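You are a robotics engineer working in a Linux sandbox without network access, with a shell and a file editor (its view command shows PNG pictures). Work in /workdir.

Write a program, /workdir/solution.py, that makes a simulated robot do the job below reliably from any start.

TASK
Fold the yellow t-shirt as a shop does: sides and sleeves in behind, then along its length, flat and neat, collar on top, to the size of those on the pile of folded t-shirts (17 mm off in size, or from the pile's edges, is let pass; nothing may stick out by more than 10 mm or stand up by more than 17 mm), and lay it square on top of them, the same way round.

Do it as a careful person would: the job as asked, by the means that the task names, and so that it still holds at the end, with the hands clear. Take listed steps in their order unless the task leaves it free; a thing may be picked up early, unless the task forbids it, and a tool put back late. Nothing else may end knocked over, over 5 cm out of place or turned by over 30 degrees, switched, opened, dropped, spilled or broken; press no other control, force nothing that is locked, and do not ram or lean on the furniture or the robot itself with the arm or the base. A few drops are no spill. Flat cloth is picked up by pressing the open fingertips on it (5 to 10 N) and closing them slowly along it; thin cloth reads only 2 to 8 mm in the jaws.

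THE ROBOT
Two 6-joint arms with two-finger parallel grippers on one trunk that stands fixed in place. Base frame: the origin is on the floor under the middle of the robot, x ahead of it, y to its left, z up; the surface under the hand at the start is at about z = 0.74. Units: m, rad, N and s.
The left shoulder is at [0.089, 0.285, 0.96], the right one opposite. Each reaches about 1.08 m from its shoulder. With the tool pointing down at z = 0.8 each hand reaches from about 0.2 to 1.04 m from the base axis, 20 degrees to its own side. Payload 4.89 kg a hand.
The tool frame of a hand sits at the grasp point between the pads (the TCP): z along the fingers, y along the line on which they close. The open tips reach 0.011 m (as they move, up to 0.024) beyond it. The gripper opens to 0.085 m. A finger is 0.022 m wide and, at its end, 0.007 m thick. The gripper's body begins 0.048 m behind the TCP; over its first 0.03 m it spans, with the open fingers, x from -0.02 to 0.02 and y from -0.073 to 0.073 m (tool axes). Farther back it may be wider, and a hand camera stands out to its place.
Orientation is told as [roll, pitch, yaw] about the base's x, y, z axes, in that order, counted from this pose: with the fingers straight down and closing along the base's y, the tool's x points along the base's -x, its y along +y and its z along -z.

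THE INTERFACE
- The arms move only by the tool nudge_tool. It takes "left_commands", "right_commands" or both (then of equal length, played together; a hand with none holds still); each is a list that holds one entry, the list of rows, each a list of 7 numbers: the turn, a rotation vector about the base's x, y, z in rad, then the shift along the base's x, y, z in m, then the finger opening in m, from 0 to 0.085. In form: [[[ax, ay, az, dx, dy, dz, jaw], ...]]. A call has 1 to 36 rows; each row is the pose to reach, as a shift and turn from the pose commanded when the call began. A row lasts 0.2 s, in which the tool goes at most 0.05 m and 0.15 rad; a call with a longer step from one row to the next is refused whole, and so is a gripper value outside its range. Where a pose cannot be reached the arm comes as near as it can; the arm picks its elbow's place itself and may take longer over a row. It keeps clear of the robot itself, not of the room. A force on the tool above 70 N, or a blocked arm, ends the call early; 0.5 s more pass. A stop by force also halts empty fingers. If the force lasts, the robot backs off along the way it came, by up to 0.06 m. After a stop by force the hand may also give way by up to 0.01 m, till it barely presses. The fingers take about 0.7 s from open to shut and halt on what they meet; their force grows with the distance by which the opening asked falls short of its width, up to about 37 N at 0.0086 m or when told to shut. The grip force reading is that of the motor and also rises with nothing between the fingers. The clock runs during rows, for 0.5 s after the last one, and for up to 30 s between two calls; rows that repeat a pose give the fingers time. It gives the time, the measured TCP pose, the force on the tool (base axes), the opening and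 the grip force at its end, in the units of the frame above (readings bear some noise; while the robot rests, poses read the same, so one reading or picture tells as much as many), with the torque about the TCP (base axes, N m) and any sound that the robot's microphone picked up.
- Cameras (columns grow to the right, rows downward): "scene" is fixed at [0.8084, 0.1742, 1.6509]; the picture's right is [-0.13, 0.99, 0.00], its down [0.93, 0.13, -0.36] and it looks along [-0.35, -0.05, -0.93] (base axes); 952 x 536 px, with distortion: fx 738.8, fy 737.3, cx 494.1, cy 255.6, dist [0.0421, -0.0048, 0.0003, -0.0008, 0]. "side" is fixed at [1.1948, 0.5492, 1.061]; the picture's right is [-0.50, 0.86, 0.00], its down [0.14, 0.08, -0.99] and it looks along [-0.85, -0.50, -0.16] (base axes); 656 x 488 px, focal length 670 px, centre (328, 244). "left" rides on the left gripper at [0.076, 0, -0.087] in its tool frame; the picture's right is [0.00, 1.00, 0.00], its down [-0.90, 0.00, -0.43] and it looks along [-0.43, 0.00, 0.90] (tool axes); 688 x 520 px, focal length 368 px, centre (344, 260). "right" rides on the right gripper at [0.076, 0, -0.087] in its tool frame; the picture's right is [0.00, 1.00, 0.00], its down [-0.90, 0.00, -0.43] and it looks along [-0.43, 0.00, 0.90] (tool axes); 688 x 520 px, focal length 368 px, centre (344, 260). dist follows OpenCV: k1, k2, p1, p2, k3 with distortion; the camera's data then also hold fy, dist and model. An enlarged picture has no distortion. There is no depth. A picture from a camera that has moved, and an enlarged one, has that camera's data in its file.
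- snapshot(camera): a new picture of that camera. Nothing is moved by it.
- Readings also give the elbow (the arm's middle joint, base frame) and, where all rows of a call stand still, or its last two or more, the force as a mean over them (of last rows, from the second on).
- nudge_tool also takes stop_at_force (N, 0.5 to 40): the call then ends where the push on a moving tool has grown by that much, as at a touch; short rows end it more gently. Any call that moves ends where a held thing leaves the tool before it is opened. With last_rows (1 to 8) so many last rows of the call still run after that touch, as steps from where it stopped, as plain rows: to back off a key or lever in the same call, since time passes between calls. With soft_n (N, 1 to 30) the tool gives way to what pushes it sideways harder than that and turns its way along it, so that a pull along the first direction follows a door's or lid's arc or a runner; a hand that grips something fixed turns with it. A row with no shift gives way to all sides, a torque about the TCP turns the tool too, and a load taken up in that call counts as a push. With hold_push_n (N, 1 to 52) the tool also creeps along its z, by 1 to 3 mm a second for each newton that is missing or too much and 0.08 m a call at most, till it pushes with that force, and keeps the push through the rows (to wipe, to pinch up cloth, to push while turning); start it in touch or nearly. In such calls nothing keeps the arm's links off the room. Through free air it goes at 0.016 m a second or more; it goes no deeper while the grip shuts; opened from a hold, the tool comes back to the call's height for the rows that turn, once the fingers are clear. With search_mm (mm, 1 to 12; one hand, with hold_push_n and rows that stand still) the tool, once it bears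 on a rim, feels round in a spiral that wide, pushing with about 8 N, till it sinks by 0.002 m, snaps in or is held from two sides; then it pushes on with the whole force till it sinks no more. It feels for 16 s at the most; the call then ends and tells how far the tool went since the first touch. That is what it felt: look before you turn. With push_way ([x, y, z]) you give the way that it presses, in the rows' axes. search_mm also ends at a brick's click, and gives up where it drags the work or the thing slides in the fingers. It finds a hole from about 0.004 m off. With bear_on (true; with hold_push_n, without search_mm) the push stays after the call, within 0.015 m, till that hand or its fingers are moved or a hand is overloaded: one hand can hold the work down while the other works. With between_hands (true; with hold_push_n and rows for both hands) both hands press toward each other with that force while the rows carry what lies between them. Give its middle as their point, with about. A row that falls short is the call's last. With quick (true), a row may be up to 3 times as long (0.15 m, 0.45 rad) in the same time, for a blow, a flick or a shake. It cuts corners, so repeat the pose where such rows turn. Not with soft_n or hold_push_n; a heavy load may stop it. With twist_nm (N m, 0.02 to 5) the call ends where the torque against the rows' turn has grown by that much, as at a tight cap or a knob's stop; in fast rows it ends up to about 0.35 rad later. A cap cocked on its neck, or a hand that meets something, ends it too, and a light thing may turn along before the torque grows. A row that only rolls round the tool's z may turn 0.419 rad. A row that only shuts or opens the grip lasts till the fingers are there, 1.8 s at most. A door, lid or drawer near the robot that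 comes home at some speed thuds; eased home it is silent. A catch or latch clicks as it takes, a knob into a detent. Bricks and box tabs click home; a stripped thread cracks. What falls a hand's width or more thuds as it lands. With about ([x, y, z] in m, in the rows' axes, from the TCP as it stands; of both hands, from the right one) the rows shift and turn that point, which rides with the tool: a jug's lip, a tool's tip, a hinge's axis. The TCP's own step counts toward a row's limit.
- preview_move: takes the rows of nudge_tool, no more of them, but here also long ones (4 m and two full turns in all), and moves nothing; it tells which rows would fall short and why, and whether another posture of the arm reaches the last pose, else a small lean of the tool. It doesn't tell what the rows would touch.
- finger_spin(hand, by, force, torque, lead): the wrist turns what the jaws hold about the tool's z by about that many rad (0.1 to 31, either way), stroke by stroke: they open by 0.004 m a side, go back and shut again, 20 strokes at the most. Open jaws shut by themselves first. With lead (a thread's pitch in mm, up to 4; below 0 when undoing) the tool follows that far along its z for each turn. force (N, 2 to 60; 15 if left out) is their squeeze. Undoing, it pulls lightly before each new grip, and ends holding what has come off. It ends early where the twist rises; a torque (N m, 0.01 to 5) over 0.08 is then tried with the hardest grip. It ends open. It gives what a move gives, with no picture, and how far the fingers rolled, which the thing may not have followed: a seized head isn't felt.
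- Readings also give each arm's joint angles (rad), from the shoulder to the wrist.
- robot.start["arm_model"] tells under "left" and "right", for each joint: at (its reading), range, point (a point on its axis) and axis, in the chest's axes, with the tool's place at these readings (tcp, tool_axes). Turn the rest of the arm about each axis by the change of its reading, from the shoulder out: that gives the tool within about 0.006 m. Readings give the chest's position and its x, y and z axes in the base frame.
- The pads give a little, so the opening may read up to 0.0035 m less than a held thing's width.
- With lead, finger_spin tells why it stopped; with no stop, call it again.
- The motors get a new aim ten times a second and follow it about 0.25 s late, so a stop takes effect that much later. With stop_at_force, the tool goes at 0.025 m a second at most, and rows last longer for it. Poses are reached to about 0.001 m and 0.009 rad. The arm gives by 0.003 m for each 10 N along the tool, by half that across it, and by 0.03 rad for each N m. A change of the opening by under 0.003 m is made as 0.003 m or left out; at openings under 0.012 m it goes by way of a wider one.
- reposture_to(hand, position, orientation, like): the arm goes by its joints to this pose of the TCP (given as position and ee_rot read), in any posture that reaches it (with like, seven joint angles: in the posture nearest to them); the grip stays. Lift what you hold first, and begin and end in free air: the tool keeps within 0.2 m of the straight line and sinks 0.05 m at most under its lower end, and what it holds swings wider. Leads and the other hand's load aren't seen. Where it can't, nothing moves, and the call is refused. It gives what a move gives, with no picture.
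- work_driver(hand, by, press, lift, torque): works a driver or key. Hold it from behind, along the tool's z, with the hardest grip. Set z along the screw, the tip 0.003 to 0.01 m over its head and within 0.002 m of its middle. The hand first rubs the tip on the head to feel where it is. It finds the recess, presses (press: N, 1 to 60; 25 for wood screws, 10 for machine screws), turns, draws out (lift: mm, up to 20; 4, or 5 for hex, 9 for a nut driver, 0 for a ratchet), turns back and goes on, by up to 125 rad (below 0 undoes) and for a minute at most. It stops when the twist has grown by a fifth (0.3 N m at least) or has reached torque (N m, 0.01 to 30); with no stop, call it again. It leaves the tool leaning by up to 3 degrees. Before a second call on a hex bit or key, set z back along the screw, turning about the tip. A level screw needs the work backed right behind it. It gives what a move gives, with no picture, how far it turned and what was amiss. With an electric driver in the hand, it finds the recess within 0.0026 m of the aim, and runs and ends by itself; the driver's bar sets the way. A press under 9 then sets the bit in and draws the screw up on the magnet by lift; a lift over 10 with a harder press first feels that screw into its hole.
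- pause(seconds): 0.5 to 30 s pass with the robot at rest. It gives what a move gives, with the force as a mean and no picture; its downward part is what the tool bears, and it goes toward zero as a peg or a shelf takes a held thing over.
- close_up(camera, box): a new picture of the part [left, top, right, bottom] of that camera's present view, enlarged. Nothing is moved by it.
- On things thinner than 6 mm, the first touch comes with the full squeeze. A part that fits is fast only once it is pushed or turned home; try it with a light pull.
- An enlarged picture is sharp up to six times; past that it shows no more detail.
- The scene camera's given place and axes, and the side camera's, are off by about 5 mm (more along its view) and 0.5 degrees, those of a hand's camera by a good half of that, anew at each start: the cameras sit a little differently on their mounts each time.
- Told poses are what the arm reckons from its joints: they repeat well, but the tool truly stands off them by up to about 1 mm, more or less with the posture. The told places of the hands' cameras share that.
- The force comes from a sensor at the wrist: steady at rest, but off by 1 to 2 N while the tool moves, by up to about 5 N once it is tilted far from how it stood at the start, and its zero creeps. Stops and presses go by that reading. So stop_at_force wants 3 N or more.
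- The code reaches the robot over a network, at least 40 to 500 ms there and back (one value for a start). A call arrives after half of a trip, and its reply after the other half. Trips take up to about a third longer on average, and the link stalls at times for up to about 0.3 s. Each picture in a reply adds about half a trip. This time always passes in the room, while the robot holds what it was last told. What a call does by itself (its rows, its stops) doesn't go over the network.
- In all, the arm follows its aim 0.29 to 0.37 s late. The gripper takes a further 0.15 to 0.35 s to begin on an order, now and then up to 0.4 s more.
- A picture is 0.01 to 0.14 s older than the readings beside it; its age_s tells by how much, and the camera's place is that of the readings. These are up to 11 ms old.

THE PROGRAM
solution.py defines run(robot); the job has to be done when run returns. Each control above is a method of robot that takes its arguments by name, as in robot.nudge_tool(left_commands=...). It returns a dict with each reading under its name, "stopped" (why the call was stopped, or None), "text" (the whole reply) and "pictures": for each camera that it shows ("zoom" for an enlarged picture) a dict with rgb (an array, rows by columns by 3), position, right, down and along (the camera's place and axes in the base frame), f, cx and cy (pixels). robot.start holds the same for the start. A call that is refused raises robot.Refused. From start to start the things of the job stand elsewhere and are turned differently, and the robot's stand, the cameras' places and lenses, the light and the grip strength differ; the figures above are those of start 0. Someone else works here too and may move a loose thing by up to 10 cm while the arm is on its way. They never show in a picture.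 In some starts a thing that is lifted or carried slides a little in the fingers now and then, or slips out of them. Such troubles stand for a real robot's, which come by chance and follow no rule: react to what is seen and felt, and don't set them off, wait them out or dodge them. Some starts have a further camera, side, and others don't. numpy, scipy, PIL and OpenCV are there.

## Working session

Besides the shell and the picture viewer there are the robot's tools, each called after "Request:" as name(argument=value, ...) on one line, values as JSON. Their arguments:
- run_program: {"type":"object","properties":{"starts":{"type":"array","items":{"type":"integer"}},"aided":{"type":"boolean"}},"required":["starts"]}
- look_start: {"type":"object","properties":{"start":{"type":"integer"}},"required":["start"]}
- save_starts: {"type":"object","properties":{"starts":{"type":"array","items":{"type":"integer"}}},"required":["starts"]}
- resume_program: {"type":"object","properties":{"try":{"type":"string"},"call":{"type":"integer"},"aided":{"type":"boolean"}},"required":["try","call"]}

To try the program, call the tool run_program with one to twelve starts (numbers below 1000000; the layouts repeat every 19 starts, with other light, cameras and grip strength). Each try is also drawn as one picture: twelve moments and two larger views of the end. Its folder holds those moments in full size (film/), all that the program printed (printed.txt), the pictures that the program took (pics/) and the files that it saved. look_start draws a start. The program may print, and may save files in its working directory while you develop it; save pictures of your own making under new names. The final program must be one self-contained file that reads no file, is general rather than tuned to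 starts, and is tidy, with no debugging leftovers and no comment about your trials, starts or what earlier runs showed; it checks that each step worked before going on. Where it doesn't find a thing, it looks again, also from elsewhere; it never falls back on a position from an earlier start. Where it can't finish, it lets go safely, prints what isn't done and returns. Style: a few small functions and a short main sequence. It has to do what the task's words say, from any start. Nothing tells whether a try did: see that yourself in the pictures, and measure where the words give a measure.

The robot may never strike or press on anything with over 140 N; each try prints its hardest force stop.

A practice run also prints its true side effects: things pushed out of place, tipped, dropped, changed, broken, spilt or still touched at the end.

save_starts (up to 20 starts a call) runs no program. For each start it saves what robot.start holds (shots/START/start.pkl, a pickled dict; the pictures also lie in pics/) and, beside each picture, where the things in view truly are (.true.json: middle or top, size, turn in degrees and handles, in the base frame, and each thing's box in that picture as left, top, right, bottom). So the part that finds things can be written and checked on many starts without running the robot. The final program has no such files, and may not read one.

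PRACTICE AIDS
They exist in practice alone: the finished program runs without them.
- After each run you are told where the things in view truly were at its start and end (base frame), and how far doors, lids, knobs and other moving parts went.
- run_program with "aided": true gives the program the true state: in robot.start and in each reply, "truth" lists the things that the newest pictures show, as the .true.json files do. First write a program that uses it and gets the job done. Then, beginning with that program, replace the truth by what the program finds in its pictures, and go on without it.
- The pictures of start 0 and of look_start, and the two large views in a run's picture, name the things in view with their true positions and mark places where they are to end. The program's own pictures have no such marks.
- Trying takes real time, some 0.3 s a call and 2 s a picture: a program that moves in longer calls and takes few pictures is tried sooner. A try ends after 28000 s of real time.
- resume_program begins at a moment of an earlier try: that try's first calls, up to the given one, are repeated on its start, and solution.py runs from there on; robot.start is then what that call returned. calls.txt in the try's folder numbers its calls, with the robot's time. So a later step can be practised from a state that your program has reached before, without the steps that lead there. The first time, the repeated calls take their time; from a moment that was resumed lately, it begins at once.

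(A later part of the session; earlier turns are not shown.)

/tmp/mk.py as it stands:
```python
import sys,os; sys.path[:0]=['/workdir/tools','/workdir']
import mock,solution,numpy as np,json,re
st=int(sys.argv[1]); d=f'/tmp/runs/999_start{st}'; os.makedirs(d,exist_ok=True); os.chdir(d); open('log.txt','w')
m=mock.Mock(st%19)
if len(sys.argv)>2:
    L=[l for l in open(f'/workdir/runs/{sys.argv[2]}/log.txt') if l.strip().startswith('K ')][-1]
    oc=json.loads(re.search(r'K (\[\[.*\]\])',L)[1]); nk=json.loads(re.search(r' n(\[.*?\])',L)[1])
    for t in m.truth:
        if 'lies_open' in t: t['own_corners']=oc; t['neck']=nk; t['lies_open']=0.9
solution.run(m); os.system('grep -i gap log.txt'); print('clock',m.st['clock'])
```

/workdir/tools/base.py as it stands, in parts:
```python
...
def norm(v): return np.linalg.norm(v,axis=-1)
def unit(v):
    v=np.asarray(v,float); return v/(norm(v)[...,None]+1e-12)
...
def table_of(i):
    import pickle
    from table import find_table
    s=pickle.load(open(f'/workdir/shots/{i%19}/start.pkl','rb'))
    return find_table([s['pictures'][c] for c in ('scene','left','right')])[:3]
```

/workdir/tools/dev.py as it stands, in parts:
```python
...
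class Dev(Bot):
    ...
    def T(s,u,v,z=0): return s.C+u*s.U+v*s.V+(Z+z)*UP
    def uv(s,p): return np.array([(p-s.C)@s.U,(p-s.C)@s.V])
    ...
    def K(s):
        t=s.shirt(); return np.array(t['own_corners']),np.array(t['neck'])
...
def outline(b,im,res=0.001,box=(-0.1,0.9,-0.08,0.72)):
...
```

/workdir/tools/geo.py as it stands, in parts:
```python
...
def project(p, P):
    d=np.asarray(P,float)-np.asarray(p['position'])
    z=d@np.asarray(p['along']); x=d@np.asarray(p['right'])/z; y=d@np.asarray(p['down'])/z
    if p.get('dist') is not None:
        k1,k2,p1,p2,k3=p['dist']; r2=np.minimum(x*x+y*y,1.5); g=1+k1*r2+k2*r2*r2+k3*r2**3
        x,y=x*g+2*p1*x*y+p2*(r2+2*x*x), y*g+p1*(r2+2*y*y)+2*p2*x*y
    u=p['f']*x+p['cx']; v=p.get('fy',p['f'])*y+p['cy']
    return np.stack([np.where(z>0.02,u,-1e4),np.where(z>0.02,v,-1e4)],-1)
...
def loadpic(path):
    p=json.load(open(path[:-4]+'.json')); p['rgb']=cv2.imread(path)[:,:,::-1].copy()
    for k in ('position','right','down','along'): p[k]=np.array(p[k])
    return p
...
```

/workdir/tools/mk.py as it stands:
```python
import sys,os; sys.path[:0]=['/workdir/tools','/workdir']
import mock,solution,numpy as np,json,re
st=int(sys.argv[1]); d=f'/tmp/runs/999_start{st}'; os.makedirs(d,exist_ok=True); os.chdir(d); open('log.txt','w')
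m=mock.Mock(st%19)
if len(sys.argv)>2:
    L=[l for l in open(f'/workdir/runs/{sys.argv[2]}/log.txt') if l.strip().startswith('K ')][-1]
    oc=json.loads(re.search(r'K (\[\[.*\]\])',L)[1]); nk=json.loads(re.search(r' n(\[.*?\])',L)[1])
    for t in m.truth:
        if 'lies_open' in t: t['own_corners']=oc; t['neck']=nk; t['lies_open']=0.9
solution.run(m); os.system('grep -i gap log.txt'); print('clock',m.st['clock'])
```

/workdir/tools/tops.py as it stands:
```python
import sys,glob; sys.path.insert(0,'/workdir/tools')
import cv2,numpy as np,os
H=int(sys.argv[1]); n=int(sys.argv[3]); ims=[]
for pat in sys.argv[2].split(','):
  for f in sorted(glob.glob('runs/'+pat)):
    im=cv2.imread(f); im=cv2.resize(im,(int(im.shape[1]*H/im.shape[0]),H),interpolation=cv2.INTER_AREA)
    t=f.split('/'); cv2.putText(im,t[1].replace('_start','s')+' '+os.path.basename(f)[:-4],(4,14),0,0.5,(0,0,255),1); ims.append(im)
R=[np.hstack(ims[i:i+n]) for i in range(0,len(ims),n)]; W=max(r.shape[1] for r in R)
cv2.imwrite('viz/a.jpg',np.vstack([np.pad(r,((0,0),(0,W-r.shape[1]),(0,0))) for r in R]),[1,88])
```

View /workdir/viz/a.jpg

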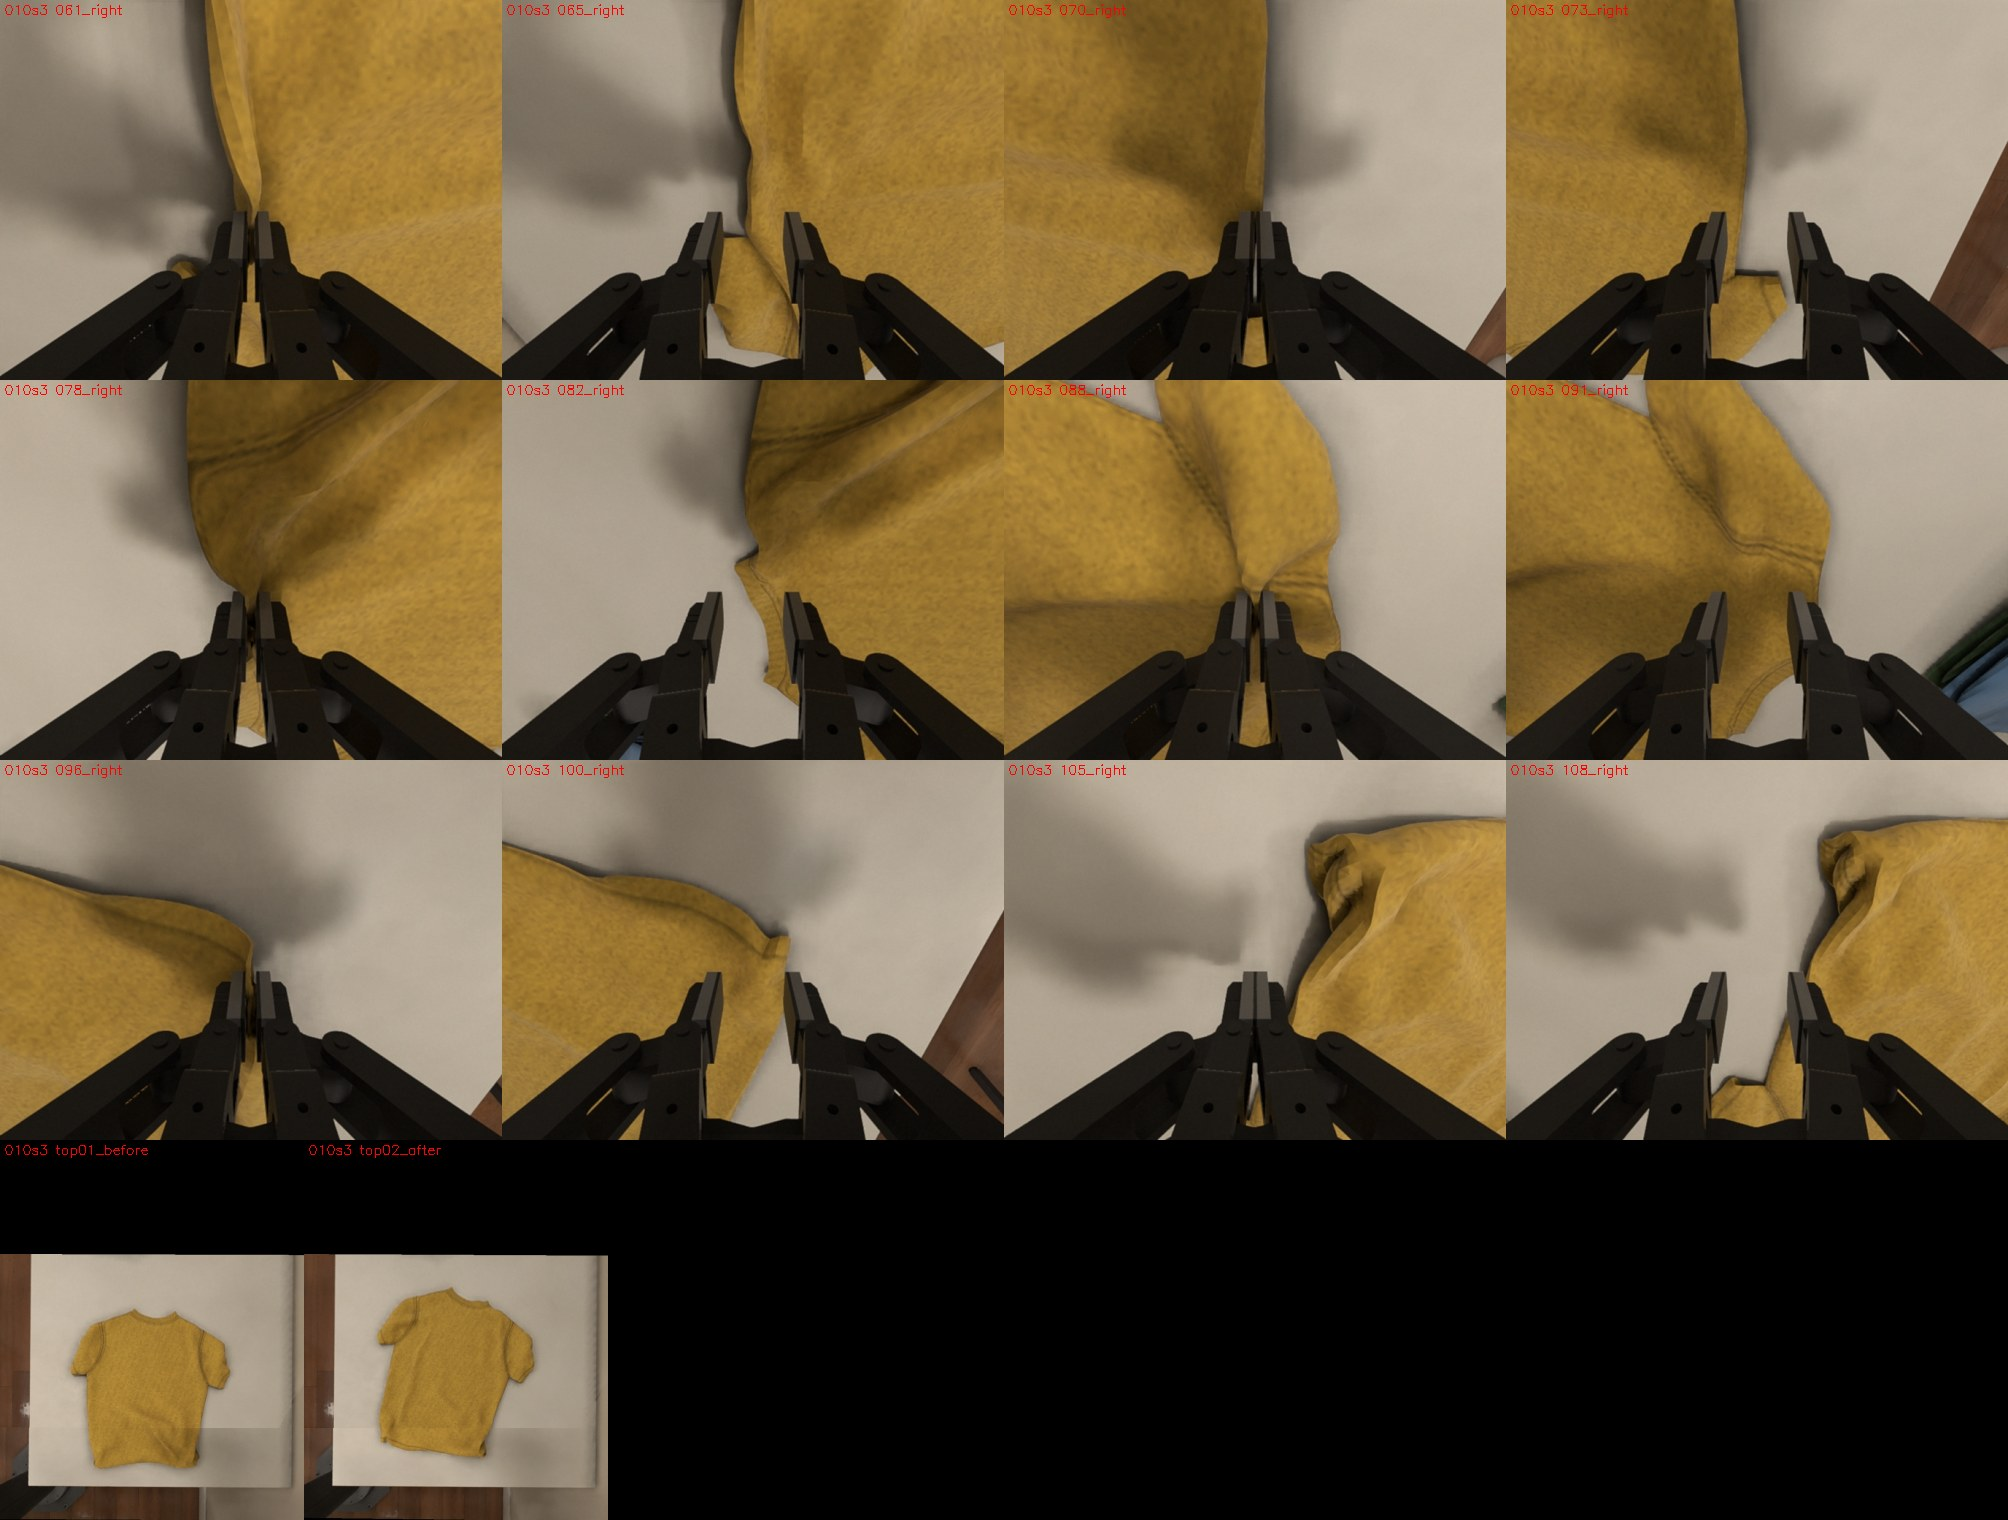

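```bash
cd /workdir
cat > tools/fit.py <<'E'
import numpy as np
from scipy.spatial import cKDTree
from scipy.ndimage import gaussian_filter
from base import *
HALF=np.array([(0,.019),(.03,.0135),(.0515,0),(.061,.0095),(.089,.0235),(.133,.041),(.155,.052),(.25,.114),(.195,.194),(.158,.18),(.152,.42),(0,.42)])
PART=['neck','neck','shoulder','shoulder','shoulder','sleeve','sleeve','cuff','pit','side','hem']
def pattern(step=0.004):
    P=[];N=[];K=[];S=[]
    for sg in (1,-1):
        for a,b,k in zip(HALF[:-1],HALF[1:],PART):
            n=max(1,int(round(norm(b-a)/step))); t=unit(b-a)
            for x in (np.arange(n)+.5)/n:
                q=a+x*(b-a); P.append(-q[1]+1j*sg*q[0]); N.append(t[0]+1j*sg*t[1]); K.append(k); S.append(sg)
    return np.array(P),np.array(N),np.array(K),np.array(S)
TP,TN,TK,TS=pattern()
def cx(P): return P[...,0]+1j*P[...,1]
def vec(z): return np.stack([z.real,z.imag,0*z.real],-1)
def refine(P,N,o,r,tree,wt):
    for sig in (.015,.01,.007,.005,.004,.004):
        q=o+r*TP; n=r*TN; d,i=tree.query(np.c_[q.real,q.imag])
        w=np.exp(-(d/sig)**2/2)*((n*N[i].conj()).real>0.85)*wt
        e=((P[i]-q)*n.conj()).real; A=np.c_[n.real,n.imag,(1j*(q-o)*n.conj()).real]
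        x=np.linalg.solve(A.T@(A*w[:,None])+np.diag([.1,.1,.002]),A.T@(w*e))
        o+=x[0]+1j*x[1]; r*=np.exp(1j*x[2])
    q=o+r*TP; d,i=tree.query(np.c_[q.real,q.imag])
    m=np.exp(-(d/0.006)**2/2)*((r*TN*N[i].conj()).real>0.85)
    return o,r,m
WT=np.array([{'neck':2.5,'shoulder':2,'side':.6,'hem':.6}.get(k,1) for k in TK])
def fit(O,wt=WT,top=12):
    P,N=cx(O[0]),cx(O[1]); tree=cKDTree(O[0][:,:2]); p,n=P[::4],N[::4]; c=P.mean(); cand=[]
    for a in np.radians(np.arange(0,360,3)):
        r=np.exp(1j*a); i,j=np.nonzero((n[:,None]*(r*TN).conj()).real>0.95)
        o=p[i]-r*(TP[j]+0.15)-c
        H=gaussian_filter(np.histogram2d(o.real,o.imag,100,[[-.25,.25]]*2,weights=wt[j])[0],1)
        k=np.unravel_index(H.argmax(),H.shape)
        cand.append((H.max(),c+(k[0]-49.5)*.005+1j*(k[1]-49.5)*.005+r*0.15,r))
    sc=np.array([c[0] for c in cand]); pk=[i for i in np.argsort(-sc) if sc[i]>=sc[i-1] and sc[i]>=sc[(i+1)%len(sc)]][:top]
    res=[refine(P,N,cand[i][1],cand[i][2],tree,wt) for i in pk]
    return sorted(res,key=lambda x:-(x[2]*wt).sum())
def parts(m): return {k+'LR'[s<0]:round(float(m[(TK==k)&(TS==s)].mean()),2) for k in dict.fromkeys(PART) for s in (1,-1)}
E
cat > /tmp/t.py <<'E'
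import sys; sys.path.insert(0,'/workdir/tools')
from dev import *
from fit import *
import glob,time
ims=[]
for f in ['005_start3/pics/012_right','005_start0/pics/012_right','005_start1/pics/012_right','005_start15/pics/012_right','005_start3/pics/025_right','005_start15/pics/025_right','008_start3/top01_before','008_start3/top02_hem','010_start3/top02_after','005_start4/pics/012_right','005_start2/pics/025_right','005_start4/pics/025_right']:
    b=Dev.__new__(Dev); b.C,b.U,b.V=table_of(int(f.split('start')[1].split('/')[0])); b.k=0
    if 'pics' in f:
        p=loadpic('runs/'+f+'.png'); 
        u,v=np.meshgrid(np.arange(.9,-.1,-.001),np.arange(-.08,.72,.001),indexing='ij'); q=project(p,b.C+u[...,None]*b.U+v[...,None]*b.V+.742*UP).astype(np.float32); im=cv2.remap(p['rgb'],q[...,0],q[...,1],1)
    else: im=cv2.imread('runs/'+f+'.png')[...,::-1].copy()
    O=outline(b,im); t=time.time(); R=fit(O); o,r,m=R[0]
    print(f,round(time.time()-t,2),[round((x[2]*WT).sum()) for x in R[:3]],parts(m))
    for q,mm in zip(vec(o+r*TP),m):
        u,v=b.uv(q); cv2.circle(im,(int((v+.08)*1000),int((.9-u)*1000)),2,(0,255,0) if mm>.5 else (255,0,0),-1)
    ims.append(cv2.resize(im[300:950,30:730,::-1],None,fx=.7,fy=.7))
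cv2.imwrite('viz/a.jpg',np.vstack([np.hstack(ims[i:i+4]) for i in (0,4,8)]))
E
python3 /tmp/t.py
```

```text
005_start3/pics/012_right 0.44 [223, 130, 108] {'neckL': 1.0, 'neckR': 0.99, 'shoulderL': 1.0, 'shoulderR': 0.77, 'sleeveL': 0.97, 'sleeveR': 0.0, 'cuffL': 0.95, 'cuffR': 0.04, 'pitL': 0.88, 'pitR': 0.03, 'sideL': 0.13, 'sideR': 0.01, 'hemL': 0.05, 'hemR': 0.0}
005_start0/pics/012_right 0.27 [226, 134, 109] {'neckL': 0.94, 'neckR': 0.86, 'shoulderL': 0.73, 'shoulderR': 0.99, 'sleeveL': 0.0, 'sleeveR': 0.93, 'cuffL': 0.3, 'cuffR': 0.94, 'pitL': 0.89, 'pitR': 0.87, 'sideL': 0.01, 'sideR': 0.09, 'hemL': 0.0, 'hemR': 0.06}
005_start1/pics/012_right 0.22 [189, 124, 116] {'neckL': 0.84, 'neckR': 0.88, 'shoulderL': 0.5, 'shoulderR': 0.93, 'sleeveL': 0.0, 'sleeveR': 0.95, 'cuffL': 0.01, 'cuffR': 0.85, 'pitL': 0.13, 'pitR': 0.78, 'sideL': 0.0, 'sideR': 0.02, 'hemL': 0.0, 'hemR': 0.0}
005_start15/pics/012_right 0.21 [159, 149, 133] {'neckL': 0.27, 'neckR': 0.0, 'shoulderL': 0.85, 'shoulderR': 0.0, 'sleeveL': 0.84, 'sleeveR': 0.01, 'cuffL': 0.88, 'cuffR': 0.0, 'pitL': 0.8, 'pitR': 0.0, 'sideL': 0.22, 'sideR': 0.7, 'hemL': 0.52, 'hemR': 0.33}
005_start3/pics/025_right 0.23 [145, 126, 118] {'neckL': 0.97, 'neckR': 0.66, 'shoulderL': 0.0, 'shoulderR': 0.72, 'sleeveL': 0.11, 'sleeveR': 0.04, 'cuffL': 0.65, 'cuffR': 0.0, 'pitL': 0.35, 'pitR': 0.0, 'sideL': 0.31, 'sideR': 0.53, 'hemL': 0.0, 'hemR': 0.0}
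005_start15/pics/025_right 0.26 [209, 122, 117] {'neckL': 0.0, 'neckR': 0.32, 'shoulderL': 0.94, 'shoulderR': 0.63, 'sleeveL': 0.21, 'sleeveR': 0.84, 'cuffL': 0.0, 'cuffR': 0.67, 'pitL': 0.0, 'pitR': 0.6, 'sideL': 0.56, 'sideR': 0.31, 'hemL': 0.98, 'hemR': 0.61}
008_start3/top01_before 0.23 [204, 131, 129] {'neckL': 0.92, 'neckR': 0.99, 'shoulderL': 0.94, 'shoulderR': 0.62, 'sleeveL': 0.19, 'sleeveR': 0.0, 'cuffL': 0.0, 'cuffR': 0.0, 'pitL': 0.0, 'pitR': 0.0, 'sideL': 0.92, 'sideR': 0.0, 'hemL': 0.68, 'hemR': 0.47}
008_start3/top02_hem 0.25 [244, 115, 111] {'neckL': 0.94, 'neckR': 0.91, 'shoulderL': 0.95, 'shoulderR': 0.88, 'sleeveL': 0.35, 'sleeveR': 0.48, 'cuffL': 0.15, 'cuffR': 0.27, 'pitL': 0.5, 'pitR': 0.75, 'sideL': 0.47, 'sideR': 0.51, 'hemL': 0.39, 'hemR': 0.01}
010_start3/top02_after 0.25 [242, 158, 126] {'neckL': 0.91, 'neckR': 0.8, 'shoulderL': 0.94, 'shoulderR': 0.82, 'sleeveL': 0.28, 'sleeveR': 0.49, 'cuffL': 0.21, 'cuffR': 0.22, 'pitL': 0.67, 'pitR': 0.69, 'sideL': 0.5, 'sideR': 0.45, 'hemL': 0.12, 'hemR': 0.67}
005_start4/pics/012_right 0.23 [199, 127, 116] {'neckL': 1.0, 'neckR': 0.9, 'shoulderL': 1.0, 'shoulderR': 0.45, 'sleeveL': 0.96, 'sleeveR': 0.0, 'cuffL': 0.88, 'cuffR': 0.01, 'pitL': 0.77, 'pitR': 0.02, 'sideL': 0.05, 'sideR': 0.01, 'hemL': 0.07, 'hemR': 0.0}
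005_start2/pics/025_right 0.25 [211, 136, 107] {'neckL': 0.9, 'neckR': 0.96, 'shoulderL': 0.67, 'shoulderR': 0.95, 'sleeveL': 0.0, 'sleeveR': 0.93, 'cuffL': 0.07, 'cuffR': 0.9, 'pitL': 0.55, 'pitR': 0.89, 'sideL': 0.0, 'sideR': 0.03, 'hemL': 0.0, 'hemR': 0.04}
005_start4/pics/025_right 0.26 [123, 115, 113] {'neckL': 0.01, 'neckR': 0.01, 'shoulderL': 0.54, 'shoulderR': 0.51, 'sleeveL': 0.7, 'sleeveR': 0.02, 'cuffL': 0.53, 'cuffR': 0.0, 'pitL': 0.56, 'pitR': 0.0, 'sideL': 0.23, 'sideR': 0.36, 'hemL': 0.43, 'hemR': 0.0}
```

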